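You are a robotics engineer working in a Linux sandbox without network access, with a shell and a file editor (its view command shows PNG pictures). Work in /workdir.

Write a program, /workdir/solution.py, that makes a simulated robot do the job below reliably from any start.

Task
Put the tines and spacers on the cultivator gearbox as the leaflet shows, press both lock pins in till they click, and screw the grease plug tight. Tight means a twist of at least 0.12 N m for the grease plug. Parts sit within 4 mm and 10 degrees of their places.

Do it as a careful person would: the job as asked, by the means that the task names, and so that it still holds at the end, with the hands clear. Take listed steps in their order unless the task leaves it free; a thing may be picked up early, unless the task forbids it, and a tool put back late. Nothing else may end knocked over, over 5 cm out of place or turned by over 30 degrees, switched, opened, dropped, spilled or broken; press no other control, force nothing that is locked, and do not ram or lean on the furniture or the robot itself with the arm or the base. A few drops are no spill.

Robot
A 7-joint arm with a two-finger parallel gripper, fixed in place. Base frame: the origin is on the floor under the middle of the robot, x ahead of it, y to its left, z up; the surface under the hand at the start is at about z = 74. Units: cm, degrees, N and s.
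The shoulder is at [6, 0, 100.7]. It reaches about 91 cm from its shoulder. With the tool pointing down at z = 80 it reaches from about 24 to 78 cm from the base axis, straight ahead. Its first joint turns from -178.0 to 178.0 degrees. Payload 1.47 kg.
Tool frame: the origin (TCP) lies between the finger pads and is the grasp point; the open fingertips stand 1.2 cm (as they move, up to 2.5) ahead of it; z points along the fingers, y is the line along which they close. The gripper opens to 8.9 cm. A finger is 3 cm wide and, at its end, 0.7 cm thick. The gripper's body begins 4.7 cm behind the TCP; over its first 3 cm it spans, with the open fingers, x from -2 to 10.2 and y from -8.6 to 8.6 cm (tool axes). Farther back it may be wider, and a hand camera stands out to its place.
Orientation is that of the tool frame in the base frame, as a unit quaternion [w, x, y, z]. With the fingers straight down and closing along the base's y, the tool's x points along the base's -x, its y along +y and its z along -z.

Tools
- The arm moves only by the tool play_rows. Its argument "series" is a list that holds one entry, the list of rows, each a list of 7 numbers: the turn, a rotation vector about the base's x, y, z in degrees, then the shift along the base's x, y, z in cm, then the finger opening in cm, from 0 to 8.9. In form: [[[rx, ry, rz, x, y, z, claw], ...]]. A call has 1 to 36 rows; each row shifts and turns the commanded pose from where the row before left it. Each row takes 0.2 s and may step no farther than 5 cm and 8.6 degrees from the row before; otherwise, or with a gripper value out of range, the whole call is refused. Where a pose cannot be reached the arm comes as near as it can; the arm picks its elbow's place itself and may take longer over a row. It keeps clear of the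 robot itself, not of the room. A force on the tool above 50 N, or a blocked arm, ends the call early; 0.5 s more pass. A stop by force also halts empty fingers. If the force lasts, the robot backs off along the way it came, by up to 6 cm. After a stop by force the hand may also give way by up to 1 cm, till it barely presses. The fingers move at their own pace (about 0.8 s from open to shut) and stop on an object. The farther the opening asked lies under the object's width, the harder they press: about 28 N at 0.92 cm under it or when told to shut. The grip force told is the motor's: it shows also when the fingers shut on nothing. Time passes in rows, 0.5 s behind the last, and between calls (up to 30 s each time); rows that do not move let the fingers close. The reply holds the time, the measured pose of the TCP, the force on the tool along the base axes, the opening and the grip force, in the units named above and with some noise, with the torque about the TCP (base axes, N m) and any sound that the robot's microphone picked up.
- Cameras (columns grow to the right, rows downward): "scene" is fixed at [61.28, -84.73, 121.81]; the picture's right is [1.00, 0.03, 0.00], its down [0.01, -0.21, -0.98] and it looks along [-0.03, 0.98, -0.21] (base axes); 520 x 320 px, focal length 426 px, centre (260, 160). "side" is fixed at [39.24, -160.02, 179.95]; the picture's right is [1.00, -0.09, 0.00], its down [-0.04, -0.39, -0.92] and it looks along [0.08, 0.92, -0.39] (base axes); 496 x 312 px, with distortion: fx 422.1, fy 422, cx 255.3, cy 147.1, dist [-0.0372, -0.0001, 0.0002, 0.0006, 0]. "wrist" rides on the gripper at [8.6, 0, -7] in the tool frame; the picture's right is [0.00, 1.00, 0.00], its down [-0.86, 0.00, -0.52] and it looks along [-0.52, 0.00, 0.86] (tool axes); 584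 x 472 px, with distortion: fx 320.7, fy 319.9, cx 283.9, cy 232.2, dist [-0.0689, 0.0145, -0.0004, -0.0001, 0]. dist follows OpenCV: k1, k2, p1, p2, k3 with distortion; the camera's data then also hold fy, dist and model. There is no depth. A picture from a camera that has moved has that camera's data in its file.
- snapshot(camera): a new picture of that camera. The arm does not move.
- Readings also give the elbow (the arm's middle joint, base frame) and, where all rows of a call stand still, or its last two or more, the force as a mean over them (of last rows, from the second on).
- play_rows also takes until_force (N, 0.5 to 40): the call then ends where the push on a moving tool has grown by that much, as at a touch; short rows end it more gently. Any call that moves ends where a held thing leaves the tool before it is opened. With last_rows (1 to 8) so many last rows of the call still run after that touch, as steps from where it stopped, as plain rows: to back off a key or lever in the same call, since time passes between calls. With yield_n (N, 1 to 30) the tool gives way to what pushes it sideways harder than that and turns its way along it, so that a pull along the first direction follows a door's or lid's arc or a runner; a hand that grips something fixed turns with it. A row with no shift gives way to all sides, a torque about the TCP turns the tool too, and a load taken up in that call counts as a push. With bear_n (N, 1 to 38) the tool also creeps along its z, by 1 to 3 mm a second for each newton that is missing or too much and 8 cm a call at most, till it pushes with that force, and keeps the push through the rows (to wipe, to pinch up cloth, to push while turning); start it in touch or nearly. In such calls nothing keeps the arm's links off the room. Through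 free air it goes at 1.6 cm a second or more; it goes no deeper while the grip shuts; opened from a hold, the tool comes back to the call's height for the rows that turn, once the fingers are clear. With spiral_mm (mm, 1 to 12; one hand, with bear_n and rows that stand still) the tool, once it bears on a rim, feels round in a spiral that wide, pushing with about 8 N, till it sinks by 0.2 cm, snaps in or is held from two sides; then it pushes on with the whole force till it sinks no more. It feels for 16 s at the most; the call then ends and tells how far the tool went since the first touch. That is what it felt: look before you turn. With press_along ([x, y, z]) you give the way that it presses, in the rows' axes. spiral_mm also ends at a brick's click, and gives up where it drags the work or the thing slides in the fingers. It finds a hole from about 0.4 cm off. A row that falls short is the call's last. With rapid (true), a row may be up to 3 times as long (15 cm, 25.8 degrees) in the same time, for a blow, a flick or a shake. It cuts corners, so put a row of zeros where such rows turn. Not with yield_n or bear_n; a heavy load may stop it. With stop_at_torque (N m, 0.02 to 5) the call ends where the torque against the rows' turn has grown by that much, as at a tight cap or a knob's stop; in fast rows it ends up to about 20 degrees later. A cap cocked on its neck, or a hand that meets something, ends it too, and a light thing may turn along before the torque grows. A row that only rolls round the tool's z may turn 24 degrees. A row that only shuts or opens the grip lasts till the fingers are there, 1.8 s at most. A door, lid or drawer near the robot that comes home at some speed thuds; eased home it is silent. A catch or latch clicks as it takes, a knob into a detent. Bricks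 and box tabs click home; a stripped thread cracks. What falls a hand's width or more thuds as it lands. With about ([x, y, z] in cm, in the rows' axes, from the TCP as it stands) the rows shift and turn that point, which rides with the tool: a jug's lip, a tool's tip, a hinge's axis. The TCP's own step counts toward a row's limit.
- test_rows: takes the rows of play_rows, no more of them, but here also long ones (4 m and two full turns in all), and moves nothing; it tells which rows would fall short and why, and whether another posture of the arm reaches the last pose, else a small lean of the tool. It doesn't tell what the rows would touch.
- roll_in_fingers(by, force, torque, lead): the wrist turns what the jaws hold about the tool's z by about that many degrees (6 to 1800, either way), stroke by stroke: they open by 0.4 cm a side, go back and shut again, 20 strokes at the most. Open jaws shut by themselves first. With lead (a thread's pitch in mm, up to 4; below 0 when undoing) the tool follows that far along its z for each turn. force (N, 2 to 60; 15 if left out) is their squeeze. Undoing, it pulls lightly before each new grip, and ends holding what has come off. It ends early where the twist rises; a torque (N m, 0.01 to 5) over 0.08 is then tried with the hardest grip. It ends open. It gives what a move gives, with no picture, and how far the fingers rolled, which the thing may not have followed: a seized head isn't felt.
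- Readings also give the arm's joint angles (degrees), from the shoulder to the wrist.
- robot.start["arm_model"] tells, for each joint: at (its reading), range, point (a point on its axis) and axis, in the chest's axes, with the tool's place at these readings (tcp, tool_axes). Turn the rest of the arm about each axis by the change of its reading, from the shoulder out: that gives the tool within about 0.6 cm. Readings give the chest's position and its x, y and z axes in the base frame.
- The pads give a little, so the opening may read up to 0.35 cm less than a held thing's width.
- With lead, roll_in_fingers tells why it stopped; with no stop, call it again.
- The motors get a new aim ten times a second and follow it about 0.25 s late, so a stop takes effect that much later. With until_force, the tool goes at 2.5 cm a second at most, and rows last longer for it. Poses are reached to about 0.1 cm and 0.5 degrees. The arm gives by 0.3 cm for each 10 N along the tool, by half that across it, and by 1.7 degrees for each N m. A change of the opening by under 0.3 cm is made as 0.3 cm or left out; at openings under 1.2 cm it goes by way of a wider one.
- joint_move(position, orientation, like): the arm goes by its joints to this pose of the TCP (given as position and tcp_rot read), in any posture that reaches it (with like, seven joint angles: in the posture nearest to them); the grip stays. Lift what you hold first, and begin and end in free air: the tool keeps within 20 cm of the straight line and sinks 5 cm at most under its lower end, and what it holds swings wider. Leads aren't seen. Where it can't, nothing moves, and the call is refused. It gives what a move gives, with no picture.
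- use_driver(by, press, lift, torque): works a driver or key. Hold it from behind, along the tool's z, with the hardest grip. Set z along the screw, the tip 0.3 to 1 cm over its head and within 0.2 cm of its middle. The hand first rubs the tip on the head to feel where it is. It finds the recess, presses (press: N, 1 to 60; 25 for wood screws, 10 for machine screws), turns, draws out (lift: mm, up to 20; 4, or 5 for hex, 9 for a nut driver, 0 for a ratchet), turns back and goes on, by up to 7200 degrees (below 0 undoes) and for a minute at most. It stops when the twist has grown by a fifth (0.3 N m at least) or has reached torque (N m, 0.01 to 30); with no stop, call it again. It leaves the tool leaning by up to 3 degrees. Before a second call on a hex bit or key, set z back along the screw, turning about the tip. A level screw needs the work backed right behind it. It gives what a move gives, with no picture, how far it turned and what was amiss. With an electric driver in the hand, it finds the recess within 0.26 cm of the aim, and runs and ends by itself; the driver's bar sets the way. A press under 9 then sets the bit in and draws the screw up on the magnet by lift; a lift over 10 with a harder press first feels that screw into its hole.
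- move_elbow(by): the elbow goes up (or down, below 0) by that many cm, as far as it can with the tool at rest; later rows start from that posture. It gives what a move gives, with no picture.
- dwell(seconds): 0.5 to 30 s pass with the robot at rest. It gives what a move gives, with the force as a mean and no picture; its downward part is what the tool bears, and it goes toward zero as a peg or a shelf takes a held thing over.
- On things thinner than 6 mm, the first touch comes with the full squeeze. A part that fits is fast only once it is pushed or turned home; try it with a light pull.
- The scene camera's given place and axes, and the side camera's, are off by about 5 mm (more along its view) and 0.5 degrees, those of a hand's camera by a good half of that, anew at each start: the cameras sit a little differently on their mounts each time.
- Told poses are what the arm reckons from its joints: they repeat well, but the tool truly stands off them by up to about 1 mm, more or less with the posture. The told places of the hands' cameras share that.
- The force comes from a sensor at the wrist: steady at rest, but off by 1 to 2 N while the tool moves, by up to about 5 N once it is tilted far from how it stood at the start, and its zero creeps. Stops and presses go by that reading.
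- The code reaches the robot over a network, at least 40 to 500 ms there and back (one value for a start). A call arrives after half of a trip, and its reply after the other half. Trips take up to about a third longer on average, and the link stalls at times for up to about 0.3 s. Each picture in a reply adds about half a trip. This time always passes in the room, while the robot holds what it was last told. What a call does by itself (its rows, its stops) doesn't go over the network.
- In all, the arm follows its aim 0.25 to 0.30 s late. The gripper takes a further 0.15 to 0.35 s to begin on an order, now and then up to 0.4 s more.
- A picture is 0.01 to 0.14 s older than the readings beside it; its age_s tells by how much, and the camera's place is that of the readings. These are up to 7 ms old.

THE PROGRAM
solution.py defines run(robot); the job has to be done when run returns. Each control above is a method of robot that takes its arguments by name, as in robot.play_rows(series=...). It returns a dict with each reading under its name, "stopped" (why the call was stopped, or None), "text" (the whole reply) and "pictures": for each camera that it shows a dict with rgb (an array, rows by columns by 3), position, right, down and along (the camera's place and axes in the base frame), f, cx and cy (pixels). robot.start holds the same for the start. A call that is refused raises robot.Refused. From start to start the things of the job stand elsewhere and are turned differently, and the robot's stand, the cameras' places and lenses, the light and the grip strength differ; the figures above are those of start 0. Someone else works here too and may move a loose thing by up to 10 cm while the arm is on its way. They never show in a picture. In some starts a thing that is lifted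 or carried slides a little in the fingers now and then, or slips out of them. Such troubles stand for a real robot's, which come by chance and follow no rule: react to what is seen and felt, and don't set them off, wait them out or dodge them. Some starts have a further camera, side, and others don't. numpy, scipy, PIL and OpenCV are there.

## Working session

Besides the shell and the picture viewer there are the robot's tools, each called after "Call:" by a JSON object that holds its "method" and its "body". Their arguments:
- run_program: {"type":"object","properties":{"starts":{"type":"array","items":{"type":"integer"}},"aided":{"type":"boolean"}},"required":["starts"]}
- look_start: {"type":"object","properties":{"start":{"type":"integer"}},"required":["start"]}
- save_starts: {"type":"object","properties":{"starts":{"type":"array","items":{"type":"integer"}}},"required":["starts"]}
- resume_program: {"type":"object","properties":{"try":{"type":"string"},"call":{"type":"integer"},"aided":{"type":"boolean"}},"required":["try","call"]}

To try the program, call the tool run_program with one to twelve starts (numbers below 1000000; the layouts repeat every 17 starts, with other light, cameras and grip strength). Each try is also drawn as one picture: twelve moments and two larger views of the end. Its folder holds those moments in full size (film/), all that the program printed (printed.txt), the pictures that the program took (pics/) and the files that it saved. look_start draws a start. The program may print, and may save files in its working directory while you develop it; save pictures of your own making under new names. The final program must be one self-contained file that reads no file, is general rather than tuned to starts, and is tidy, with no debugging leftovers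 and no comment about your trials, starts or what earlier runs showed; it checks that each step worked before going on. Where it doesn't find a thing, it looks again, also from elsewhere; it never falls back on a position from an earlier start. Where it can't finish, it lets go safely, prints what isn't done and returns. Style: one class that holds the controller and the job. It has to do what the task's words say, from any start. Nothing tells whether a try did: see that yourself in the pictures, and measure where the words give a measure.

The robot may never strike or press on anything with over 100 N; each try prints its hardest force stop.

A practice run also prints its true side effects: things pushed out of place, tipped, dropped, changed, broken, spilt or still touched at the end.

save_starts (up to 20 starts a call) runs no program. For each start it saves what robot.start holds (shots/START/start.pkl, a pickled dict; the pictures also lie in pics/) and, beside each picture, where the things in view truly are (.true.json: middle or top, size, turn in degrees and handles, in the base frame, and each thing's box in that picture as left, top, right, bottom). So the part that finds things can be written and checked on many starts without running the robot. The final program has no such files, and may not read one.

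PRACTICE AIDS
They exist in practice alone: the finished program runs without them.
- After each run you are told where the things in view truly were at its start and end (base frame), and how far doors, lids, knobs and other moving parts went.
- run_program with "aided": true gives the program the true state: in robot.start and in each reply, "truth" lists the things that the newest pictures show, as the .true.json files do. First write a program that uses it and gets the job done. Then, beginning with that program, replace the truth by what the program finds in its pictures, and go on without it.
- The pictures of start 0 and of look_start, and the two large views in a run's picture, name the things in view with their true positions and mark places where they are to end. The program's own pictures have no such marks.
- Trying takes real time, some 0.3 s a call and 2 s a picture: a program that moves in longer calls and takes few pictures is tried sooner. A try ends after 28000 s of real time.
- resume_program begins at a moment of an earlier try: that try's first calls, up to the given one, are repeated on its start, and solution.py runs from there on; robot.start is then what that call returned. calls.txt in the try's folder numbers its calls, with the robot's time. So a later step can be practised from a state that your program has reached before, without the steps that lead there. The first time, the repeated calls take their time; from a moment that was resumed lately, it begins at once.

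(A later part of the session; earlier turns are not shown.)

```bash
cd /workdir; cat src/30_plan.py
```

```text
    # ---------------------------------------------------------------- choosing a hold

    @staticmethod
    def lift(part, pose):
        """The way up from a pose, out of a cradle or a holder."""
        return (0.0 if part.mounted else 8.5 if part.kind == "tine" and abs(pose[1][2, 0]) < 0.2 else 3.0) * Z

    def best_pose(self, kind, hold, place, opening, obstacles, way):
        """The easiest tool pose that has a part at a place, with room to back off and to go a way: (cost, pose)."""
        best = (np.inf, None)
        turns = [place[1] @ turn(X, spin) @ hold.R.T for spin in ([0] if kind == "tine" else range(0, 360, 10))]
        for R in sorted(turns, key=lambda R: R[2, 2]):
            pose, lean = (place[0] - R @ hold.at, R), angle(-R[:, 2], Z)
            cost = (lean / (36 if kind == "tine" else 60)) ** 2
            if lean > 66 or cost >= best[0]:
                break
            if min(self.headroom(pose, width) for width in (opening, hold.width)) < 0.08:
                continue
            gap = min(self.clearance(pose, width, obstacles) for width in (opening, hold.width))
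            if gap < 0.08:
                continue
            near = [(pose[0] + t * step, R) for step in (way, -hold.back * R[:, 2]) for t in (0.3, 0.6, 1)]
            room = min(self.clearance(other, opening, obstacles) for other in near)
            cost += 2 * max(0, 0.6 - gap) + max(0, 1 - room)
            if room > 0.08 and cost < best[0]:
                best = min(best, (cost + max(self.strain(other) for other in (pose, near[2], near[5])), pose), key=lambda option: option[0])
        return best

    def takes(self, part, pose, holds, obstacles, swing=0):
        """The ways to take a part that lies at a pose, the easiest first; the closing fingers may have to swing it round."""
        found, R = [], turn(Z, swing) @ pose[1]
        lies = [(pose[0], R)] + [(pose[0], R @ turn(Z, 180))] * (part.kind not in PEGS + ("tine",))
        for hold, lie in ((hold, lie) for hold in holds for lie in lies):
            best = SimpleNamespace(cost=np.inf)
            for play, risk in ((1.6, 0), (1.0, 0.5), (0.55, 1.2)):
                opening = hold.width + play + abs(swing) / 22
                if hold.cost + risk < best.cost:
                    cost, pick = self.best_pose(part.kind, hold, lie, opening, obstacles, self.lift(part, pose))
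                    cost += sum(2 for missed in part.missed if pick and steps_between(missed, pick, 0.7, 12) == 1)
                    if hold.cost + risk + cost < best.cost:
                        best = SimpleNamespace(cost=hold.cost + risk + cost, hold=hold, pick=pick, opening=opening, swing=swing)
            found += [best] * int(best.cost < np.inf)
        return sorted(found, key=lambda take: take.cost)

    def plan(self, part, takes, places, obstacles, way=None):
        """The easiest pair of a take and one of the places, given as (cost, pose), to bring the part to; or None.

        The place is come at from the given way off, else from above."""
        best, least = None, np.inf
        for take, (extra, place) in ((take, place) for take in takes for place in places):
            if take.cost + extra < least:
                cost, put = self.best_pose(part.kind, take.hold, place, take.hold.width + 1.0, obstacles,
                                           self.lift(part, place) if way is None else way)
                cost += take.cost + extra + (np.linalg.norm(rotvec(put[1] @ take.pick[1].T)) / 240 if put else 0)
                if cost < least:
                    best, least = SimpleNamespace(take=take, put=put, place=place, cost=cost), cost
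        return best

    def plan_fitting(self, part, obstacles):
        takes = self.takes(part, part.pose, [hold for hold in self.holds[part.kind] if hold.fitting], obstacles)
        if part.kind in PEGS:
            proud = 1.4 if part.kind == "lock pin" else 0.0
            return self.plan(part, takes, [(0, (part.seat + proud * Z, frame_along(-Z)))], obstacles)
        turns = [np.eye(3), turn(Z, 180)] if part.kind == "tine" else [frame_along(part.way)]
        return self.plan(part, takes, [(0, (part.seat, R)) for R in turns], obstacles, part.mouth - part.way - part.seat)

    def plan_aside(self, part):
        obstacles = self.obstacles(part)
        takes = self.takes(part, part.pose, self.holds[part.kind], obstacles)
        if not takes and part.kind != "tine":
            holds = [hold for hold in self.holds[part.kind] if hold.width == self.holds[part.kind][0].width]
            takes = [take for swing in (15, -15, 30, -30, 45, -45) for take in self.takes(part, part.pose, holds, obstacles, swing)]
        return self.plan(part, takes[:25], self.rest_places(part), obstacles) if takes else None

    def obstacles_in_turn(self, part):
        """What will be in the way of a part when its turn has come."""
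        stack = [other for other in self.parts if part.kind in PEGS and other.kind not in PEGS]
        return np.vstack([self.obstacles(part, *stack)] + [other.seat + self.points[other.kind] for other in stack])

    def rest_places(self, part):
        """Free places to lay a part down, with the cost of going on from there: (cost, pose)."""
        points, obstacles, holds = self.points[part.kind], self.obstacles_in_turn(part), self.holds[part.kind]
        tree, spots, places = cKDTree(np.vstack([self.obstacles(part), obstacles])), [], []
        if part.kind == "tine":
            spots = [np.array([x, y, 1.0]) for x in (20, -20) for y in (-8, -6)]
            turns = [turn(Z, heading) @ frame_along(face * Z) for heading in range(0, 60, 15) for face in (1, -1)]
            holds, extra = [hold for hold in holds if hold.width > 1 and abs(hold.R[2, 0]) < 0.8], 8
        else:
            for spot in sorted(grid((-15, 15), (-15, -13), (1, 1), step=1), key=lambda spot: -tree.query(spot)[0]):
                if len(spots) < 4 and all(np.linalg.norm(spot - other) > 3 for other in spots):
                    spots.append(spot)
            turns = [frame_along(-Z)] * (part.kind != "lock pin") + [turn(Z, heading) for heading in range(0, 360, 30)] * (part.kind in PEGS)
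            holds, extra = [hold for hold in holds if hold.fitting][:4 if part.kind == "lock pin" else 10], 0
        for spot, R in ((spot, R) for spot in spots for R in turns):
            pose = set_down(points, (spot - 0.8 * R[:, 0] * (part.kind == "lock pin"), R))
            placed = pose[0] + points @ R.T
            if tree.query(placed)[0].min() > 0.5 and not floor_height(placed).any():
                places += [(extra + take.cost, (pose[0] + 0.03 * Z, R)) for take in self.takes(part, pose, holds, obstacles)[:1]]
        places = sorted(places, key=lambda place: place[0])[:14]
        if part.kind == "tine":
            places += self.upright_places(part)
        elif part.home:
            places.append((0.0, (part.home[0] + 0.1 * Z, part.home[1])))
        return sorted(places, key=lambda place: place[0])

    def upright_places(self, part):
        """A tine in its holder, or leaning against an empty inner holder's front; the farther its flat is from the top, the dearer."""
        places, others = [], [other.pose[0] for other in self.parts if other.kind == "tine" and other is not part and other.pose]
        for spin, face in ((spin, face) for spin in range(-120, 181, 60) for face in (0, 180)):
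            places.append((abs(spin) / 40, (part.home[0] + 0.1 * Z, turn(X, spin) @ turn(Z, face))))
            for extra, spot in ((1, np.multiply(LEANING, (part.side, 1, 1))), (3, np.multiply(LEANING, (-part.side, 1, 1)))):
                if all(np.linalg.norm(spot - other) > 6 for other in others):
                    leaning = [set_down(self.points["tine"], (spot, turn(X, -15) @ turn(Z, 90 + face) @ turn(X, spin + rock)))
                               for rock in range(-8, 9)]
                    places.append((extra + abs(spin) / 40, min(leaning, key=lambda pose: pose[0][2])))
        return places
```

```bash
cd /workdir; sed -n 292,365p src/00_head.py; cat src/20_vision.py
```

```text
    fitting = [new_hold((-5 * np.sin(np.radians(lean)), 0, fingertip(0.3) + 1.85), hand(90, -lean - gap).T, 0.3, 8.0)
               for gap in (0, 60, -60, 120, -120, 180) for lean in (0, 10, -10, 19, -19)]
    others = []
    for lean, depth in ((0, 0.9), (20, 0.85), (-20, 0.85), (40, 0.45), (-40, 0.45)):
        for corners, degrees in zip(part_pieces("tine")[3::2], TINE_TURNS):
            inward, across = unit(corners[:4].mean(0) - corners[4:].mean(0)), turn(X, degrees) @ Z
            R = turn(Y, lean) @ np.array([across, np.cross(inward, across), inward])
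            others.append(new_hold((fingertip(0.3) - depth) * Z - R @ corners.mean(0), R, 0.3))
    for stub in (round_hold("tine", *grip) for grip in ((0, 0, -0.27, 0), (25, 1.5, -0.27, -0.35), (45, 1.5, -0.27, 0))):
        others += [new_hold(stub.at, stub.R @ turn(X, spin) @ turn(Z, face), stub.width)
                   for spin in range(0, 360, 30) for face in (0, 180)]
    return fitting, others


def part_holds(kind):
    """The ways to hold a part, with the camera on either side, each with a cost."""
    (fitting, others), points = tine_holds() if kind == "tine" else round_holds(kind), part_points(kind)
    holds = [SimpleNamespace(at=flip @ hold.at, R=flip @ hold.R, width=hold.width, back=hold.back, fitting=n < len(fitting),
                             cost=1.5 * np.sqrt(n / len(fitting + others)))
             for n, hold in enumerate(fitting + others) for flip in (np.eye(3), turn(Z, 180))]
    return [hold for hold in holds if hand_gap(hold.at + points @ hold.R.T, hold.width + 0.5).min() > 0]


def hand_gap(points, opening):
    """Distance of points, given in the tool frame, from the fingers, the hand and its camera."""
    x, y, z = points[:, 0], abs(points[:, 1]), points[:, 2]
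    back, half = fingertip(opening) - z, opening / 2
    outer = half + np.interp(back, [0, 3.2, 5.6], [0.7, 1.5, 4.15])
    finger = np.maximum.reduce([abs(x) - 1.5, half - y, y - outer, -back, back - 10])
    body = np.maximum.reduce([abs(x) - np.interp(-z, [7.7, 10], [2, 4.3]), y - 5.3, z + 4.7, -z - 29])
    camera = np.maximum.reduce([abs(x - 6.3) - 4.1, y - 4.5, z + 5.8, -z - 12])
    return np.minimum.reduce([finger, body, camera])


def hand_corners(opening):
    """The outermost points of the hand in the tool frame."""
    half, tip = opening / 2, fingertip(opening)
    rims = [(x, y, z) for x in (-1.5, 0, 1.5) for y, z in ((half, tip), (half + 0.7, tip), (half + 4.15, tip - 5.6))]
    rims += [(10.4, 4.5, -5.8), (10.4, 4.5, -12), (-4.3, 4.3, -10)]
    return np.vstack([rims, np.multiply(rims, (1, -1, 1))])


def finger_pieces(opening):
    """The fingers, their links and the palm as convex pieces in the tool frame."""
    half, tip = opening / 2, fingertip(opening)
    pad = [(x, y, tip - back) for x in (-1.5, 1.5) for y, back in ((half, 0), (half + 0.7, 0), (half, 5), (half + 1.6, 3.2))]
    link = [(x, y, z) for x in (-1.6, 1.6) for y, z in ((half + 0.3, tip - 4), (half + 1.9, tip - 4), (half + 3, tip - 5.8), (6, -7), (1, -7))]
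    palm = grid((-2.2, 2.2), (-6, 6), (-8, -5.2), step=20)
    return [np.multiply(piece, (1, side, 1)) for piece in (pad, link) for side in (1, -1)] + [palm]


def fill(mask, pixels, value=1):
    """Paint the convex hull of the pixels."""
    cv2.fillConvexPoly(mask, cv2.convexHull(np.int32(np.clip(pixels, -4000, 4000) * 16)), value, cv2.LINE_8, 4)


def likeness(tone, colour):
    """How much each pixel, as logarithms relative to the board's wood, looks like a colour: -1 to 1."""
    light, red, blue = tone.mean(2), tone[..., 0] - tone[..., 1], tone[..., 2] - tone[..., 1]
    grey = np.minimum.reduce([(red + 0.25) / 0.06, (0.4 - red) / 0.1, (0.42 - blue) / 0.08, (blue + 0.3) / 0.1])
    if colour == "black":
        light = light - np.clip(cv2.morphologyEx(light, cv2.MORPH_CLOSE, np.ones((71, 71))), -0.9, 0)
        vote = np.minimum.reduce([grey, (-0.55 - light) / 0.2, np.maximum((blue - red - 0.05) / 0.1, (-0.95 - light) / 0.25)])
    elif colour == "steel":
        vote = np.minimum(grey, np.clip((blue - red - 0.14) / 0.08, -np.clip((light + 1.2) / 0.5, 0, 1), np.clip((light + 1.7) / 0.7, 0.1, 1)))
    elif colour == "red":
        vote = np.maximum(np.minimum((red - np.interp(light, [-2.6, -1.8], [0.2, 0.5])) / 0.2, (blue + 0.4) / 0.1), np.minimum(-(light + 2.6) / 0.5, 0))
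    elif colour in ("blue", "deep blue"):
        vote = np.minimum((blue - 0.36) / 0.1, (blue - red - (0.6 if colour == "blue" else 1.25)) / 0.15)
    else:
        vote = np.minimum((-blue - (0.33 if colour == "brass" else np.interp(light, [-2, -1.3], [0.35, 0.7]))) / 0.15, (0.7 - red) / 0.1)
    return np.clip(vote, -1, 1).astype(np.float32)


    # ---------------------------------------------------------------- pictures

    def look(self):
        self.rest()
        return self.new_view(self.robot.snapshot(camera="wrist"))

    def new_view(self, reply):
        """The wrist picture of a reply, free of distortion, and the pixels that the hand hides in it."""
        picture = reply["pictures"]["wrist"]
        K = np.array([[picture["f"], 0, picture["cx"]], [0, picture.get("fy", picture["f"]), picture["cy"]], [0, 0, 1]])
        view = SimpleNamespace(rgb=cv2.undistort(picture["rgb"].astype(np.float32), K, np.array(picture.get("dist", np.zeros(5)))),
                               focal=K.diagonal()[:2], centre=K[:2, 2], position=np.array(picture["position"]),
                               axes=Rotation.from_matrix(np.column_stack([picture[k] for k in ("right", "down", "along")])).as_matrix())
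        view.hand = np.zeros(view.rgb.shape[:2], np.uint8)
        position, R = self.pose
        for piece in finger_pieces(self.reply["width"]):
            fill(view.hand, self.project(view, position + piece @ R.T))
        return view

    def camera(self, view):
        """The camera's pose in the board frame, corrected for how it sits on its mount."""
        return (self.axes.T @ (view.position + view.axes @ self.mount[:3] - self.origin),
                self.axes.T @ view.axes @ turn(self.mount[3:], 1))

    def project(self, view, points):
        position, R = self.camera(view)
        local = (points - position) @ R
        return local[..., :2] / np.maximum(local[..., 2:], 0.5) * view.focal + view.centre

    def on_level(self, view, pixels, height):
        position, R = self.camera(view)
        rays = np.insert((pixels - view.centre) / view.focal, 2, 1, axis=-1) @ R.T
        return position + rays * (height - position[2]) / np.minimum(rays[..., 2:], -1e-3)

    def sample(self, view, image, points, outside=0):
        """The image's values at a two-dimensional array of points."""
        pixels = self.project(view, points).astype(np.float32)
        return cv2.remap(image, pixels, None, cv2.INTER_LINEAR, borderValue=outside)

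    # ---------------------------------------------------------------- finding the board

    def match_plate(self, view, reach, step, turns):
        """Move the board frame to where the gearbox's blue foot plate fits best; returns how well it does."""
        red, green, blue = cv2.split(cv2.GaussianBlur(view.rgb, (0, 0), 1) + 4)
        vote = np.clip(np.minimum(blue / green - 1.05, blue / red - 1.1) * 12, -1, 1) * (view.hand == 0)
        level = lambda half: np.dstack([*np.meshgrid(*[np.arange(-half, half + 0.01, step)] * 2), np.ones([round(2 * half / step) + 1] * 2)])
        votes, best = self.sample(view, vote.astype(np.float32), level(reach + 20)), (-np.inf,)
        for degrees in turns:
            x, y, _ = cv2.split(abs(level(20) @ turn(Z, degrees)))
            out = np.maximum(x - 13, y - 7)
            inside, around = (out < 0.01) & (out > -3) & (x > 4), (out > 0.01) & (out < 3) & (x > 4)
            scores = cv2.matchTemplate(votes, np.float32(inside / inside.sum() - around / around.sum()), cv2.TM_CCORR)
            _, score, _, corner = cv2.minMaxLoc(scores)
            best = max(best, (score / 2, degrees, corner))
        score, degrees, corner = best
        self.origin = self.origin + self.axes @ np.r_[np.multiply(corner, step) - reach, 0]
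        self.axes = self.axes @ turn(Z, degrees)
        if self.axes[:, 1] @ (self.origin - self.joint_points[0]) < 0:
            self.axes = self.axes @ turn(Z, 180)
        return score

    def find_hole(self, view, middle, half, search):
        """The pixel in the middle of a dark hole in a level face, or None. Unequal halves make it a slot."""
        res, rim = 0.04, 0.3
        grey = view.rgb.mean(2)
        steps = np.arange(-round((max(half) + rim) / res), round((max(half) + rim) / res) + 1) * res
        wide = np.arange(-round(search / res) - len(steps) // 2, round(search / res) + len(steps) // 2 + 1) * res
        patch = middle + np.dstack([*np.meshgrid(wide, wide), np.zeros([len(wide)] * 2)])
        if angle(unit(self.camera(view)[0] - middle), Z) > 44 or self.sample(view, view.hand, patch, 1).mean() > 0.2:
            return None
        slot = half[0] != half[1]
        outline = lambda x, y: np.maximum(abs(x) / half[0], abs(y) / half[1]) if slot else np.hypot(x, y) / half[0]
        size = outline(*np.meshgrid(steps, steps))
        scores = cv2.matchTemplate(self.sample(view, grey, patch), cv2.GaussianBlur(np.float32(size > 1), (0, 0), 1.2),
                                   cv2.TM_CCOEFF_NORMED, mask=np.float32(size < 1 + rim / max(half)))
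        _, score, _, (column, row) = cv2.minMaxLoc(np.nan_to_num(scores, posinf=0, neginf=0))
        found = patch[row + len(steps) // 2, column + len(steps) // 2]
        t, across = np.arange(32) * np.pi / 16, np.linspace(-0.2, 0.2, 41)
        rays = np.column_stack([np.cos(t), np.sin(t), 0 * t])
        terms = np.column_stack([rays[:, :2], np.ones(32), np.cos(2 * t)])
        for _ in range(3):
            profile = self.sample(view, grey, found + rays[:, None] * (1 / outline(*rays.T[:2])[:, None] + across)[..., None])
            rise = np.maximum(np.gradient(cv2.GaussianBlur(profile, (9, 1), 2), axis=1), 0) ** 3
            offsets = rise @ across / (rise.sum(1) + 1e-9)
            shift = np.linalg.lstsq(terms, offsets, rcond=None)[0]
            found = found + (*shift[:2], 0)
        return self.project(view, found) if score > 0.75 and np.std(offsets - terms @ shift) < 0.04 else None

    def calibrate(self, views):
        """Fit the board's pose and the camera's mount to the holes in the views; returns the sightings that agree."""
        start = np.r_[self.origin, rotvec(self.axes)[2], np.zeros(6)]
        leeway = np.array([2, 2, 0.1, 2, 0.3, 0.3, 0.6, 0.4, 0.4, 0.4])
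        start[2] = BOARD_HEIGHT

        def misses(x):
            self.origin, self.axes, self.mount = x[:3], turn(Z, x[3]), x[4:]
            apart = [(self.project(view, hole) - pixel) / view.focal * np.linalg.norm(hole - self.camera(view)[0])
                     for view, hole, pixel in seen]
            return np.r_[np.ravel(apart) / 0.03, (x - start) / leeway]

        for search in (1.0, 0.4):
            seen = [(view, np.array(hole), self.find_hole(view, np.array(hole), half, search)) for view in views for hole, half in HOLES
                    if half[0] == half[1] or abs(unit(self.camera(view)[0] - hole)[0]) < 0.3]
            seen = [sighting for sighting in seen if sighting[2] is not None]
            errors = misses(least_squares(misses, np.r_[self.origin, rotvec(self.axes)[2], self.mount], loss="cauchy").x)
        return int((np.hypot(*errors[:-10].reshape(-1, 2).T) < 2.5).sum())

    def view_from(self, place, angles):
        """The view from a place, or None if the arm cannot get there."""
        pose = (np.array(place, float), hand(*angles))
        if self.strain(pose) == np.inf:
            return None
        self.travel(pose, None if self.held else 8.9)
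        return self.look()

    def find_board(self):
        """Find the board from where the hand is, else from further places round the robot; returns views of it."""
        start, view = np.array(self.reply["position"]), self.new_view(self.reply)
        for bearing in (0, 0, 30, -30, 60, -60, 90, -90):
            self.origin, self.axes = np.r_[(turn(Z, bearing) @ start)[:2], BOARD_HEIGHT], np.eye(3)
            if view is None:
                self.swing_to((40 * Z, hand(np.degrees(np.arctan2(*self.origin[1::-1])), -31)))
                view = self.look()
            if self.match_plate(view, 70, 1.0, range(0, 180, 5)) > 0.3:
                views = self.measure_board(9)
                if views:
                    return views
            view = None
        raise RuntimeError("the gearbox and its board are nowhere to be seen")

    def measure_board(self, sightings):
        """Put the board frame right, by the foot plate and then by that many sightings of holes; returns the views, or None."""
        views = [self.view_from(*SURVEY[0])]
        if views[0] is None or self.match_plate(views[0], 20, 0.5, range(-30, 31, 3)) < 0.35:
            return None
        self.match_plate(views[0], 1, 0.125, np.arange(-3, 3.1, 0.5))
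        for count, viewpoint in enumerate(SEARCH[1:], 2):
            views += filter(None, [self.view_from(*viewpoint)])
            if count >= len(SURVEY) and self.calibrate(views) >= sightings:
                return views
        return None

    def check_board(self):
        """Measure the board anew, and go by that if it has been shifted."""
        before, shifted = (self.origin, self.axes, self.mount), False
        try:
            if self.measure_board(6):
                shifted = max(np.linalg.norm(self.origin - before[0] + x * (self.axes - before[1])[:, 0]) for x in (-20, 20)) > 0.25
            self.knocked = False
        finally:
            if not shifted:
                self.origin, self.axes, self.mount = before

    def survey(self):
        """Find the board, measure it, and find the pins and the plug on it."""
        views = self.find_board()
        self.balance_colours(views[0])
        pegs = [part for part in self.parts if part.kind in PEGS]
        for part in reversed(pegs):
            score, pose = self.find(part, views)[0]
            part.pose = pose if score > SURE[part.kind] else None
        for part in pegs:
            if part.pose is None:
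                self.search(part)
        if pegs[0].pose[0][0] < pegs[1].pose[0][0]:
            pegs[0].pose, pegs[1].pose = pegs[1].pose, pegs[0].pose
```

```bash
cd /workdir; cat src/22_parts.py
```

```text
    # ---------------------------------------------------------------- seeing parts

    def balance_colours(self, view):
        """Take the board's wood as the measure of light and colour."""
        bare = grid((-24, 24), (-11, -8), (0, 0), step=0.5)[None]
        self.wood = np.median(self.sample(view, view.rgb, bare)[self.sample(view, view.hand, bare, 1) == 0], axis=0)

    def tone(self, view):
        return np.log((cv2.GaussianBlur(view.rgb, (0, 0), 0.7) + 8) / (self.wood + 8)).astype(np.float32)

    def evidence(self, view, part, position=None):
        """For each colour of a part, where the view shows it (up to 1), does not (down to -1), or cannot tell (0).

        Other things of a like colour say nothing for it, and those in front of the position nothing against it."""
        eye, R = self.camera(view)
        things = self.fixtures + [(p.pose[0] + piece @ p.pose[1].T, COLOURS[p.kind][n % len(COLOURS[p.kind])])
                                  for p in self.parts if p is not part and p.pose is not None
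                                  for n, piece in enumerate(self.pieces[p.kind])]
        things = [(piece, colour, depth) for piece, colour in things for depth in [((piece - eye) @ R[:, 2]).min()] if depth > 1]

        def covered(chosen, with_hand):
            mask = view.hand * np.uint8(with_hand)
            for piece in chosen:
                fill(mask, self.project(view, piece))
            return cv2.dilate(mask, np.ones((4, 4))) > 0

        tone = self.tone(view)
        reach = np.inf if position is None else (position - eye) @ R[:, 2] + 1
        hidden, votes = covered([piece for piece, _, depth in things if depth < reach and piece[:, 2].max() > 1], True), []
        for colour in COLOURS[part.kind]:
            vote = likeness(tone, colour)
            alike = covered([piece for piece, other, _ in things if other in ALIKE[colour]], "black" in ALIKE[colour])
            sure = np.maximum(likeness(tone, "deep blue"), 0) if colour == "blue" else 0
            votes.append(np.where(vote > 0, np.where(alike, sure, vote), vote * ~hidden).astype(np.float32))
        return votes, hidden

    def windows(self, views, part, position):
        found = [self.window(view, part, position) for view in views]
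        return sorted(filter(None, found), key=lambda window: -window.shown)[:4]

    def window(self, view, part, position):
        """The square of a view's evidence round a part at a position, or None if that is out of sight."""
        eye, R = self.camera(view)
        depth, middle = (position - eye) @ R[:, 2], self.project(view, position)
        if depth < 4 or (middle < -20).any() or (middle > np.add(view.hand.shape[::-1], 20)).any():
            return None
        kind, (votes, hidden) = part.kind, self.evidence(view, part, position)
        size = 160 if kind == "tine" else 64
        half = view.focal[0] * (1.2 * np.linalg.norm(self.points[kind], axis=1).max() + 0.9) / depth
        scale = size / (2 * half)
        warp = np.column_stack([np.eye(2) * scale, (size - 1) / 2 - middle * scale])

        def cut(image, **options):
            return cv2.warpAffine(cv2.GaussianBlur(image, (0, 0), 0.3 / scale), warp, (size, size), **options)

        votes = np.dstack([cut(vote) for vote in votes])
        return SimpleNamespace(view=view, eye=eye, R=R, focal=view.focal * scale * 4, size=size, votes=votes,
                               tone=self.tone(view), hidden=np.uint8(hidden), shown=np.maximum(votes[..., 0], 0).sum(),
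                               centre=(view.centre - middle) * scale * 4 + (4 * size - 1) / 2)

    def draw(self, window, kind, pose):
        """The part's silhouette in a window, one layer for each of its colours."""
        R, shift = pose[1].T @ window.R, (pose[0] - window.eye) @ window.R

        def pixels(points):
            local = points @ R + shift
            return local[:, :2] / np.maximum(local[:, 2:], 0.5) * window.focal + window.centre

        layers = np.zeros((len(COLOURS[kind]), 4 * window.size, 4 * window.size), np.uint8)
        for n, piece in enumerate(self.pieces[kind]):
            fill(layers[n % len(layers)], pixels(piece), 255)
        if kind not in PEGS:
            ends = np.split(pixels(prism(BORE, *SHAPES[kind][0][1:])).astype(np.float32), 2)
            area, through = cv2.intersectConvexConvex(*map(cv2.convexHull, ends))
            if area > 1:
                fill(layers[0], through[:, 0], 0)
        layers[1:] &= ~layers[0]
        return np.dstack([cv2.resize(layer, (window.size,) * 2, interpolation=cv2.INTER_AREA) for layer in layers]) / np.float32(255)

    def agreement(self, windows, kind, pose):
        """How well the silhouette fits the part's colour in the windows, at best 1."""
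        scores, weights = [0.0], [1e-6]
        for window in windows:
            shape = self.draw(window, kind, pose)
            band = np.atleast_3d(cv2.dilate(shape, np.ones((7, 7)))) - shape
            filled = (shape * window.votes - 0.5 * band * np.maximum(window.votes, 0)).sum((0, 1))
            scores.append(filled.sum() / (shape.sum() + 1))
            weights.append(window.shown ** 2)
        return np.average(scores, weights=weights)

    def edge_matches(self, window, kind, pose, reach):
        """For points on the part's edges: the point, the nearest sharp edge's pixel and normal, how far that is, and how clear."""
        view, (points, along) = window.view, seen_edges(kind, (window.eye - pose[0]) @ pose[1])
        pixels, ahead = (self.project(view, pose[0] + p @ pose[1].T) for p in (points, points + 0.01 * along))
        free = self.sample(view, window.hidden, (pose[0] + points @ pose[1].T)[None], 1)[0] == 0
        normals, across = unit((ahead - pixels)[:, ::-1] * (1, -1)), np.arange(-9, 9.1, 0.5)
        profiles = np.exp(cv2.remap(window.tone, np.float32(pixels[:, None] + across[:, None] * normals[:, None]), None,
                                    cv2.INTER_LINEAR, borderMode=cv2.BORDER_REPLICATE))
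        slopes = np.linalg.norm(np.gradient(profiles, 0.5, axis=1), axis=2)
        sharp = (slopes[:, 5:-5] - (slopes[:, :-10] + slopes[:, 10:]) / 2) / profiles[:, 5:-5].mean(2)
        peak = (slopes[:, 5:-5] >= slopes[:, 4:-6]) & (slopes[:, 5:-5] >= slopes[:, 6:-4])
        clear = np.clip(sharp / 0.12, 0, 1) * peak
        best = np.argmax(clear * np.exp(-0.5 * (across[5:-5] / reach) ** 2), axis=1)
        offsets = across[5:-5][best]
        return points, pixels + offsets[:, None] * normals, normals, offsets, clear[np.arange(len(best)), best] * free, free

    def score(self, windows, kind, pose):
        """How well a part at a pose explains the colours and edges in the windows, at best 1."""
        if not windows:
            return 0.0
        offsets, clear, free = map(np.concatenate, zip(*[self.edge_matches(window, kind, pose, 1)[3:] for window in windows]))
        support = np.average(np.where(free, clear * np.exp(-0.5 * offsets ** 2), 0.2), weights=free + 0.3)
        return 0.65 * support + 0.35 * self.agreement(windows, kind, pose)

    def fit(self, windows, kind, pose, leeway, axes=np.eye(3), rough=True):
        """The pose near this one that fits the windows best, first by silhouettes, if it is rough, and then by edges.

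        leeway is the pose's doubt along and about the axes."""
        def moved(x):
            return pose[0] + axes @ x[:3], turn(axes @ x[3:], 1) @ pose[1]

        def area_misses(x):
            wrong = [abs(window.votes) * self.draw(window, kind, moved(x)) - np.maximum(window.votes, 0) for window in windows]
            return np.concatenate([x / leeway] + [0.45 * cv2.GaussianBlur(image, (0, 0), blur).ravel() for image in wrong])

        def edge_misses(x):
            position, R = moved(x)
            return np.concatenate([x / leeway] + [
                0.5 * np.linalg.norm(position + points @ R.T - window.eye, axis=1) / np.linalg.norm(position - window.eye) * np.sqrt(clear / (1 + (2 * offsets / reach) ** 2)) * ((self.project(window.view, position + points @ R.T) - pixels) * normals).sum(1)
                for window, (points, pixels, normals, offsets, clear, _) in zip(windows, matches)])

        def improved(misses, x):
            steps = np.diag(np.repeat((0.15, 1.0) if kind == "tine" else (0.06, 3.0), 3))[leeway > (0.02, 0.02, 0.02, 0.5, 0.5, 0.5)]
            J = np.column_stack([misses(x + step) - misses(x - step) for step in steps]) / 2
            change = np.clip(-np.linalg.solve(J.T @ J, J.T @ misses(x)), -12, 12) @ steps
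            return min((x + t * change for t in (0, 0.4, 1, 2)), key=lambda x: np.square(misses(x)).sum())

        x = np.zeros(6)
        for blur in (3, 2, 2, 1.2, 1.2) * rough * (2 if kind == "tine" else 1):
            x = improved(area_misses, x)
        for reach in (4, 3, 2, 2, 1.5, 1):
            matches = [self.edge_matches(window, kind, moved(x), reach) for window in windows]
            x = improved(edge_misses, x)
        return moved(x)

    def fit_resting(self, windows, kind, pose):
        """The best fit near a pose with the part at rest on the board or the table: (score, pose)."""
        for _ in range(3):
            before, pose = pose, settled(self.points[kind], self.fit(windows, kind, pose, ON_LEVEL))
            if abs(pose[0][2] - before[0][2]) < 0.05:
                break
        inside = kind != "tine" and sunk(pose[0] + self.points[kind] @ pose[1].T) > 0.3
        return self.score(windows, kind, pose) - 0.3 * inside, pose

    def blobs(self, view, part):
        """The places on the table where a view shows about as much of the part's colour as the part has."""
        radius, start, end = SHAPES[part.kind][-1 if part.kind == "tine" else 0]
        mask = cv2.morphologyEx(np.uint8(self.evidence(view, part)[0][0] > 0.3), cv2.MORPH_CLOSE, np.ones((3, 3)))
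        _, _, boxes, middles = cv2.connectedComponentsWithStats(cv2.morphologyEx(mask, cv2.MORPH_OPEN, np.ones((4, 4))))
        places = self.on_level(view, middles[1:], min(radius, 1.2))
        areas = boxes[1:, 4] * np.square(np.linalg.norm(places - self.camera(view)[0], axis=1) / view.focal[0])
        share = areas / max(np.pi * radius ** 2, 2 * radius * (end - start))
        return places[(share > 0.2) & (share < 4) & (abs(places[:, 0]) < 52) & (places[:, 1] > -23.5) & (places[:, 1] < 21)]

    def find_at(self, part, views, place):
        """The best fit of the part near a place, lying in any way: (score, pose)."""
        kind, windows, fits = part.kind, self.windows(views, part, place), [(0.0, None)]
        for turns in resting_turns(kind):
            guesses = [set_down(self.points[kind], (place, R)) for R in turns]
            guesses.sort(key=lambda pose: -self.agreement(windows, kind, pose))
            fits += [self.fit_resting(windows, kind, pose) for pose in guesses[:3 if kind == "tine" else 12] if windows]
        return max(fits, key=lambda fit: fit[0])

    def find(self, part, views, near=np.zeros(3), within=np.inf):
        """Fits of the part wherever the views show its colour, the best first: (score, pose)."""
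        places = []
        for place in (place for view in views for place in self.blobs(view, part)):
            if np.linalg.norm((place - near)[:2]) < within and all(np.linalg.norm(place - other) > 1 for other in places):
                places.append(place)
        return sorted([self.find_at(part, views, place) for place in places] + [(0.0, None)], key=lambda fit: -fit[0])

    def close_views(self, part, place):
        """Two views of a place from near and from different sides, where there are such."""
        obstacles, views, sights = self.obstacles(part), [], []
        tree, far = cKDTree(obstacles), 10 * (part.kind == "tine")
        for distance, tilt, heading in ((d + far, t, h) for d in (19, 25, 31) for t in (0, -20, 15) for h in (90, 0, 180, 45, 135, -45, -135, -90)):
            R = hand(heading, tilt)
            sight = R @ (-0.52, 0, 0.86)
            pose = (place - distance * sight - R @ (8.6, 0, -7), R)
            if (len(views) < 2 and all(angle(sight, other) > 35 for other in sights) and self.clearance(pose, 8.9, obstacles) > 1.5
                    and tree.query(place - np.arange(3, distance, 0.5)[:, None] * sight)[0].min() > 1 and self.strain(pose) < 2):
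                views.append(self.view_from(pose[0], (heading, tilt)))
                sights.append(sight)
        return views

    def examine(self, part, guess):
        """Look from near at what may be the part; True if it is, with its pose noted."""
        part.pose, kind = guess, part.kind
        views, part.pose = self.close_views(part, guess[0]), None
        fits = [self.find(part, views, guess[0], 3)[0], self.find_at(part, views, guess[0])]
        for pose in filter(None, [max(fits, key=lambda fit: fit[0])[1], guess]):
            windows = self.windows(views, part, pose[0])
            propped = self.fit(windows, kind, pose, ANYHOW)
            fits.append((self.score(windows, kind, propped) - 0.06, propped))
        score, pose = max(fits, key=lambda fit: fit[0])
        if score > SURE[kind]:
            pose = self.find_key(views, pose, part.last) if kind == "tine" else pose
            part.pose, part.mounted = pose, self.off_seat(part, pose[0]) < 0.45 and abs(pose[1][:, 0] @ part.way) > 0.93
        return score > SURE[kind]

    def find_key(self, views, pose, last):
        """Of the three like poses of a tine's arms, the one that has the flat of the bore where the views show it."""
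        y, z = np.meshgrid(*[np.arange(-1.5, 1.51, 0.05)] * 2)
        bore = cv2.GaussianBlur(np.float32((np.hypot(y, z) > 0.93) | (z > 0.68)), (0, 0), 1.5)[6:-6, 6:-6]
        hub = np.float32(np.hypot(y, z) < 1.2)[6:-6, 6:-6]

        def match(view, R):
            x = SHAPES["tine"][0][2] * np.sign((self.camera(view)[0] - pose[0]) @ R[:, 0])
            face = self.sample(view, np.exp(self.tone(view)[..., 0]), pose[0] + np.dstack([0 * y + x, y, z]) @ R.T)
            return np.nan_to_num(cv2.matchTemplate(face, bore, cv2.TM_CCOEFF_NORMED, mask=hub), posinf=0).max()

        return pose[0], max((pose[1] @ turn(X, spin) for spin in (0, 120, 240)),
                            key=lambda R: max([0.8] + [match(view, R) for view in views]) + 0.01 * R[:, 2] @ last[1][:, 2])

    @staticmethod
    def off_seat(part, position):
        """How far a position is from the way between a part's mouth and its seat."""
        depth = np.clip((position - part.mouth) @ part.way, 0.3, (part.seat - part.mouth) @ part.way)
        return np.linalg.norm(part.mouth + depth * part.way - position)

    def search(self, part):
        """Look for a part from place after place, beginning near where it was last."""
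        if self.off_seat(part, part.last[0]) < 2 and self.examine(part, part.last):
            return
        views, examined = [], []
        for viewpoint in sorted(SEARCH, key=lambda viewpoint: np.linalg.norm((viewpoint[0] - part.last[0])[:2])):
            views += filter(None, [self.view_from(*viewpoint)])
            for score, pose in self.find(part, views[-3:])[:3]:
                if score > SURE[part.kind] - 0.02 * len(views) and all(np.linalg.norm(pose[0] - other) > 1.5 for other in examined):
                    examined.append(pose[0])
                    if self.examine(part, pose):
                        return
        raise RuntimeError("the %s is nowhere to be seen" % part.name)

    def locate(self, part):
        """Look at a part from where the hand is and bring its pose up to date; None if it is not there."""
        view, kind, before = self.look(), part.kind, part.pose
        windows = self.windows([view], part, before[0])
        pose = self.fit(windows, kind, before, ON_LEVEL)
        score = self.score(windows, kind, pose)
        if before is part.home:
            pose = before if np.linalg.norm(pose[0] - before[0]) < 0.6 else pose
        elif kind != "tine" and not part.mounted:
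            other, lying = self.find(part, [view], before[0], 2.5)[0]
            score, pose = (other, lying) if other > score + 0.08 else (score, pose)
        part.pose, part.last = pose if score > 0.55 * SURE[kind] else None, before

    def see_held(self, part, least):
        """Look at the held part, and note how it sits in the fingers if that is more than least from what was thought.

        Returns by how much that is."""
        before, (position, R), kind = self.held_pose(), self.pose, part.kind
        windows = self.windows([self.look()], part, before[0])
        across = unit(np.cross(Z + 0.01 * R[:, 2], R[:, 1]))
        axes = np.column_stack([across, R[:, 1], np.cross(across, R[:, 1])])
        starts = [(before, IN_HAND, False), (before, IN_HAND, True)]
        if kind == "tine":
            slid = [(before[0] + axes @ (aside, 0, down), turn(R[:, 1], swing) @ before[1])
                    for aside in np.arange(-2, 2.1, 1) for down in np.arange(0, 4.1, 0.8) for swing in range(-24, 25, 8)]
            starts += [(pose, 2.5 * IN_HAND, True) for pose in sorted(slid, key=lambda pose: -self.agreement(windows, kind, pose))[:6]]
        fits = [(self.score(windows, kind, pose) - 0.06 * rough, pose)
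                for start, leeway, rough in starts for pose in [self.fit(windows, kind, start, leeway, axes, rough)]]
        score, pose = max(fits, key=lambda fit: fit[0])
        apart = max(np.linalg.norm(pose[0] - before[0]), np.linalg.norm(rotvec(pose[1] @ before[1].T)) / 25)
        if apart < (0 if kind == "tine" else least) or score < (1 if kind == "tine" else 0.6) * SURE[kind]:
            return 0.0
        part.hold = new_hold(R.T @ (pose[0] - position), R.T @ pose[1], part.hold.width, part.hold.back)
        return apart
```

```bash
cd /workdir; ls runs/024_start10; grep -n -i "tine" runs/024_start10/log.txt | head -20; sed -n 1,400p runs/024_start10/calls.txt | tail -50 | cut -c1-200; cat ed.py dev.py
```

```text
001_first.pkl
002_survey.pkl
003_survey.pkl
004_survey.pkl
005_survey.pkl
006_survey.pkl
007_locate_right_lock_pin.pkl
008_held_right_lock_pin.pkl
009_locate_right_lock_pin.pkl
010_locate_left_lock_pin.pkl
011_held_left_lock_pin.pkl
012_locate_left_lock_pin.pkl
013_locate_right_dust_cap.pkl
014_held_right_dust_cap.pkl
015_locate_left_dust_cap.pkl
016_held_left_dust_cap.pkl
017_locate_right_short_spacer.pkl
018_held_right_short_spacer.pkl
019_locate_left_short_spacer.pkl
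020_held_left_short_spacer.pkl
021_locate_right_tine.pkl
022_held_right_tine.pkl
023_held_right_tine.pkl
024_held_right_tine.pkl
025_held_right_tine.pkl
026_held_right_tine.pkl
027_held_right_tine.pkl
028_held_right_tine.pkl
029_examine_right_tine.pkl
030_examine_right_tine.pkl
calls.txt
film
film.png
log.txt
pics
printed.txt
solution.py
33: 275 right tine #21 located [0. 0. 0.] err mm[0 0 0] tilt 90/90 c [27.48  2.4  20.02] l0 h90 w 1.89 j [ -9 102   2  64 -21]
34: 283 right tine TROUBLE the arm met something: stopped in row 2: the force on the tool changed by as much as was asked; the commanded pose now lies on the row's line, as far along as the tool got c [27.27  2.42  7.76] l1 h90 w 0.27 j [ -8 110   3  51 -21]
35: 284 right tine #22 held err mm[ 0  1 -1] tilt 89/89 -> err mm[1 0 0] tilt 89/89 c [27.31  2.4   7.92] l1 h90 w 0.27 j [ -8 110   3  51 -21]
36: 290 right tine #23 held err mm[0 0 1] tilt 88/89 -> err mm[1 1 1] tilt 90/89 c [27.31  2.42  7.96] l1 h90 w 0.27 j [ -8 110   3  51 -21]
37: 294 right tine #24 held err mm[0 0 1] tilt 89/89 -> err mm[1 0 1] tilt 89/89 c [27.3  2.4  7.9] l1 h90 w 0.27 j [ -7 110   2  51 -21]
38: 299 right tine #25 held err mm[0 0 2] tilt 89/89 -> err mm[1 0 1] tilt 89/89 c [27.32  2.39  7.92] l1 h90 w 0.27 j [ -7 110   2  52 -21]
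39: 304 right tine #26 held err mm[0 0 1] tilt 89/89 -> err mm[1 0 1] tilt 89/89 c [27.31  2.38  7.9 ] l1 h90 w 0.27 j [ -7 110   2  51 -21]
40: 309 right tine #27 held err mm[1 0 1] tilt 89/89 -> err mm[1 0 1] tilt 89/89 c [27.31  2.37  7.93] l1 h90 w 0.27 j [ -7 110   2  51 -21]
41: 319 right tine #28 held err mm[1 1 1] tilt 91/90 -> err mm[1 1 1] tilt 90/90 c [27.39  2.37 16.25] l1 h90 w 0.27 j [ -6 101   3  65 -22]
42: 332 right tine let go c [27.53  2.45  7.76] l1 h90 w 0.27 j [ -6 108   3  52 -22]
43: 346 right tine #30 examined [27.5  2.4  7.8] (array([27.48,  2.51,  7.83]), array([ 1., -0.,  0.])) err mm[0 1 1] tilt 90/90 c [33.97  2.36 25.69] l0 h0 w 8.84 j [-21  88   7  75  60]
123 257.7 s play_rows
124 263.2 s play_rows
125 265.6 s play_rows
126 267.1 s play_rows
127 269.3 s play_rows
128 273.6 s play_rows
129 274.8 s play_rows
130 275.2 s snapshot
131 277.1 s play_rows
132 278.8 s play_rows
133 280.5 s play_rows
134 282.6 s play_rows
135 284.5 s play_rows
136 284.9 s snapshot
137 288.4 s play_rows
138 289.6 s play_rows
139 289.9 s snapshot
140 293.4 s play_rows
141 294.5 s play_rows
142 294.9 s snapshot
143 298.2 s play_rows
144 299.4 s play_rows
145 299.7 s snapshot
146 303.1 s play_rows
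147 304.2 s play_rows
148 304.6 s snapshot
149 308.0 s play_rows
150 309.2 s play_rows
151 309.6 s snapshot
152 313.0 s play_rows
153 318.3 s play_rows
154 319.4 s play_rows
155 319.8 s snapshot
156 322.4 s play_rows
157 323.5 s play_rows
158 324.7 s play_rows
159 325.9 s play_rows
160 327.0 s play_rows
161 328.1 s play_rows
162 332.4 s play_rows
163 334.0 s play_rows
164 335.9 s play_rows
165 337.5 s play_rows
166 339.4 s play_rows
167 340.6 s play_rows
168 341.0 s snapshot
169 344.9 s play_rows
170 346.1 s play_rows
171 346.4 s snapshot
172 361.8 s play_rows
def edit(f,*pairs):
    f='/workdir/src/'+f; s=open(f).read()
    for a,b in pairs:
        assert s.count(a)==1,(f,a,s.count(a))
        s=s.replace(a,b)
    open(f,'w').write(s)
def swap(f,start,end,new):
    f='/workdir/src/'+f; s=open(f).read(); i=s.index(start); j=s.index(end,i+len(start)) if end else len(s)
    open(f,'w').write(s[:i]+new+s[j:])
import os,sys,glob,pickle,time,json
os.chdir('/workdir')
exec(''.join(open(f).read() for f in sorted(glob.glob('src/[0-9]*.py'))))
np.set_printoptions(suppress=True,linewidth=200,precision=2)
START=pickle.load(open('shots/0/start.pkl','rb'))
def blank(start=None):
    return Assembler(SimpleNamespace(start=start or START))
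def reply_of(d):
    p=d['origin']+d['axes']@d['pose'][0]; x,y,z,w=Rotation.from_matrix(d['axes']@d['pose'][1]).as_quat()
    return dict(position=p,tcp_rot=[w,x,y,z],width=d['width'],pictures=dict(wrist=d['pic']))
def view_of(a,f):
    d=pickle.load(open(f,'rb')); a.reply=reply_of(d); v=a.new_view(a.reply); v.d=d; v.f=f; return v
def show(ims,cols,out='v/a.png',sc=1):
    ims=[cv2.resize(np.clip(i,0,255).astype(np.uint8),None,fx=sc,fy=sc,interpolation=cv2.INTER_AREA if sc<1 else cv2.INTER_CUBIC) for i in ims]
    H=max(i.shape[0] for i in ims);W=max(i.shape[1] for i in ims)
    ims=[cv2.copyMakeBorder(i,0,H-i.shape[0]+2,0,W-i.shape[1]+2,0) for i in ims]
    while len(ims)%cols: ims.append(ims[0]*0)
    cv2.imwrite(out,np.vstack([np.hstack(ims[i:i+cols]) for i in range(0,len(ims),cols)])[:,:,::-1])
def outline(im,mask,col=(0,255,0)):
    im=im.copy(); im[cv2.morphologyEx(np.uint8(mask>0),cv2.MORPH_GRADIENT,np.ones((2,2)))>0]=col; return im
def calibrated(run):
    a=blank(); a.origin,a.axes,a.mount=pickle.load(open(run+'/cal.p','rb')); return a
def truth(a,v):
    out=[]
    for k,c,ax,t in v.d['truth']:
        out.append((k,a.axes.T@(np.array(t['centre'])-a.origin),a.axes.T@v.d['axes']@ax))
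    return out
MID={'lock pin':1.1,'grease plug':0.45}
def wins(a,views,part,pos):
    return a.windows(views,part,pos)
def win_image(a,w,kind,pose,ref=None):
    S=4*w.size; sc=w.focal[0]/w.view.focal[0]; warp=np.column_stack([np.eye(2)*sc,w.centre-w.view.centre*sc])
    im=np.clip(cv2.warpAffine(w.view.rgb,warp,(S,S),flags=cv2.INTER_CUBIC)*1.3,0,255)
    ev=np.zeros((S,S,3),np.float32); V=np.atleast_3d(cv2.resize(w.votes,(S,S))); ev[:]=(V[...,:1]+1)*127
    if V.shape[2]>1: ev[...,2]=(V[...,1]+1)*127
    for p,col in ((ref,(255,0,255)),(pose,(0,255,0))):
        if p is not None:
            m=cv2.resize(a.draw(w,kind,p).sum(2),(S,S))>0.5; im=outline(im,m,col); ev=outline(ev,m,col)
    return cv2.resize(np.hstack([im,ev])[::-1,::-1],(400,200),interpolation=cv2.INTER_AREA)
def true_pose(a,v,kind,near):
    c=[t for t in truth(a,v) if t[0]==kind]
    if not c: return None
    k,c,ax=min(c,key=lambda t:np.linalg.norm(t[1]-near[0]))
    if kind=='tine': return c,near[1]
    if ax@near[1][:,0]<0: ax=-ax
    return c-MID.get(kind,0)*ax,frame_along(ax)
def load(f,start=None):
    "assembler in the state of a saved look"
    d=pickle.load(open(f,'rb')); st=int(f.split('start')[1].split('/')[0])
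    a=blank(pickle.load(open('shots/%d/start.pkl'%(st%17),'rb')))
    a.origin,a.axes,a.mount,a.wood=d['origin'],d['axes'],d['mount'],d['wood']; a.parts=d['parts']; a.held=d['held']
    return a,view_of(a,f)
```

```bash
cd /workdir; cat t30.py; ls *.pose2 2>/dev/null | wc -l; find . -name "*.pose2" | head -20; sed -n 283,293p src/00_head.py; grep -n -i "lock pin" runs/024_start12/log.txt | head -20 | cut -c1-220
```

```text
from dev import *
a=blank()
for k in SHAPES:
    f,o=tine_holds() if k=='tine' else round_holds(k); print(k,2*len(f),2*len(o),sum(h.fitting for h in a.holds[k]),len(a.holds[k]),len(a.points[k]))
for f in ['021_start0/016','021_start2/021','021_start5/010','022_start10/029','022_start10/035','021_start0/010']:
    f=glob.glob('runs/'+f+'*.pkl')[0]; a,v=load(f)
    for q in a.parts: q.missed=[]
    p=[q for q in a.parts if q.name==' '.join(f[:-4].split('_')[-2:])][0]; p.pose=pickle.load(open(f+'.pose2','rb')); p.mounted=False
    print(f,p.pose[0],p.pose[1][:,0])
    for n in range(5):
        t=time.time(); pl,fits=a.choose(p,a.obstacles(p))
        if not pl: print('   none'); break
        print('   fits',fits,'cost %.1f/%.1f w%.1f b%d'%(pl.take.cost,pl.cost,pl.take.hold.width,pl.take.hold.back),'up',-pl.take.pick[1][:,2],'->',-pl.put[1][:,2],pl.place[0],'key',pl.place[1][:,2],'%.0fs'%(time.time()-t))
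        if fits: break
        p.pose=pl.place; p.moves+=1
0
./runs/021_start5/010_examine_right_tine.pkl.pose2
./runs/022_start10/035_examine_right_tine.pkl.pose2
./runs/022_start10/029_examine_right_tine.pkl.pose2
./runs/021_start2/011_examine_right_tine.pkl.pose2
./runs/021_start2/017_examine_left_tine.pkl.pose2
./runs/021_start2/021_examine_left_tine.pkl.pose2
./runs/021_start0/016_examine_left_tine.pkl.pose2
./runs/021_start0/010_examine_right_tine.pkl.pose2
    fitting, others = ([round_hold(kind, *grip) for grip in grips] for grips in (fitting, others))
    if kind in PEGS:
        length = SHAPES[kind][1][2] - start
        others += [new_hold((x, -start - length / 2, fingertip(length) - reach), turn(Z, 90), length) for x in (0, 1.0, -1.0)]
    return fitting, others


def tine_holds():
    """A tine is fitted pinched by its disc, between two arms. A fallen one is moved by an arm's tip or by its hub."""
    fitting = [new_hold((-5 * np.sin(np.radians(lean)), 0, fingertip(0.3) + 1.85), hand(90, -lean - gap).T, 0.3, 8.0)
               for gap in (0, 60, -60, 120, -120, 180) for lean in (0, 10, -10, 19, -19)]
3:    right lock pin [ 13.04 -11.     0.63] [-0.76  0.64  0.  ]
4:    left lock pin [-6.02 -8.54  0.63] [-0.62 -0.78  0.  ]
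6:    plan right lock pin True 2.3/3.6 w1.3 o2.3 sl45 sw0 [15.55  0.   14.05]
7:    plan left lock pin False 1.5/2.5 w0.5 o2.1 sl90 sw0 [ -4.2  -14.     0.66]
8:  54 left lock pin #7 located [0.2 0.4 0. ] err mm[1 3 0] tilt 90/90 c [ -7.64 -10.7    6.49] l0 h-128 w 2.08 j [  21  114  -12   44 -131]
9:  62 left lock pin TROUBLE the fingers closed to 1.27 cm, they do not have it c [ -7.36 -10.34   6.67] l0 h-127 w 2.03 j [  22  114  -13   44 -133]
12:  89 left lock pin search c [12.03 -7.95 24.99] l22 h-2 w 8.89 j [ 10 113  -8  40  80]
13: 108 left lock pin #15 examined [-6.   -8.55  0.63] (array([-6.1 , -8.6 ,  0.63]), array([-0.64, -0.77,  0.  ])) err mm[-2 -1  0] tilt 90/90 c [-7.23 -9.96  9.87] l20 h45 w 8.89 j [  2 124 -31  33  75]
14:    plan left lock pin False 2.5/3.6 w0.5 o2.1 sl75 sw0 [-14.69 -14.6    0.66]
15: 123 left lock pin #16 located [0.1 0.1 0. ] err mm[-1  0  0] tilt 90/90 c [-6.89 -9.51  6.78] l15 h-130 w 2.08 j [  39   97  -15   64 -131]
16: 141 left lock pin #17 held err mm[ 0  0 -1] tilt 90/90 c [-14.78 -14.55   3.57] l15 h-30 w 0.47 j [  4 115 -16  55 143]
17: 146 left lock pin let go c [-14.74 -14.57   0.65] l15 h-30 w 0.47 j [  3 115 -16  51 144]
18: 150 left lock pin #18 located [-0.2  0.1  0. ] err mm[-1  0  1] tilt 90/90 c [-13.59 -15.2    6.81] l15 h-30 w 1.48 j [  4 112 -15  57 143]
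19:    plan left lock pin True 0.6/1.7 w1.3 o2.9 sl45 sw0 [-15.55   0.    14.05]
```

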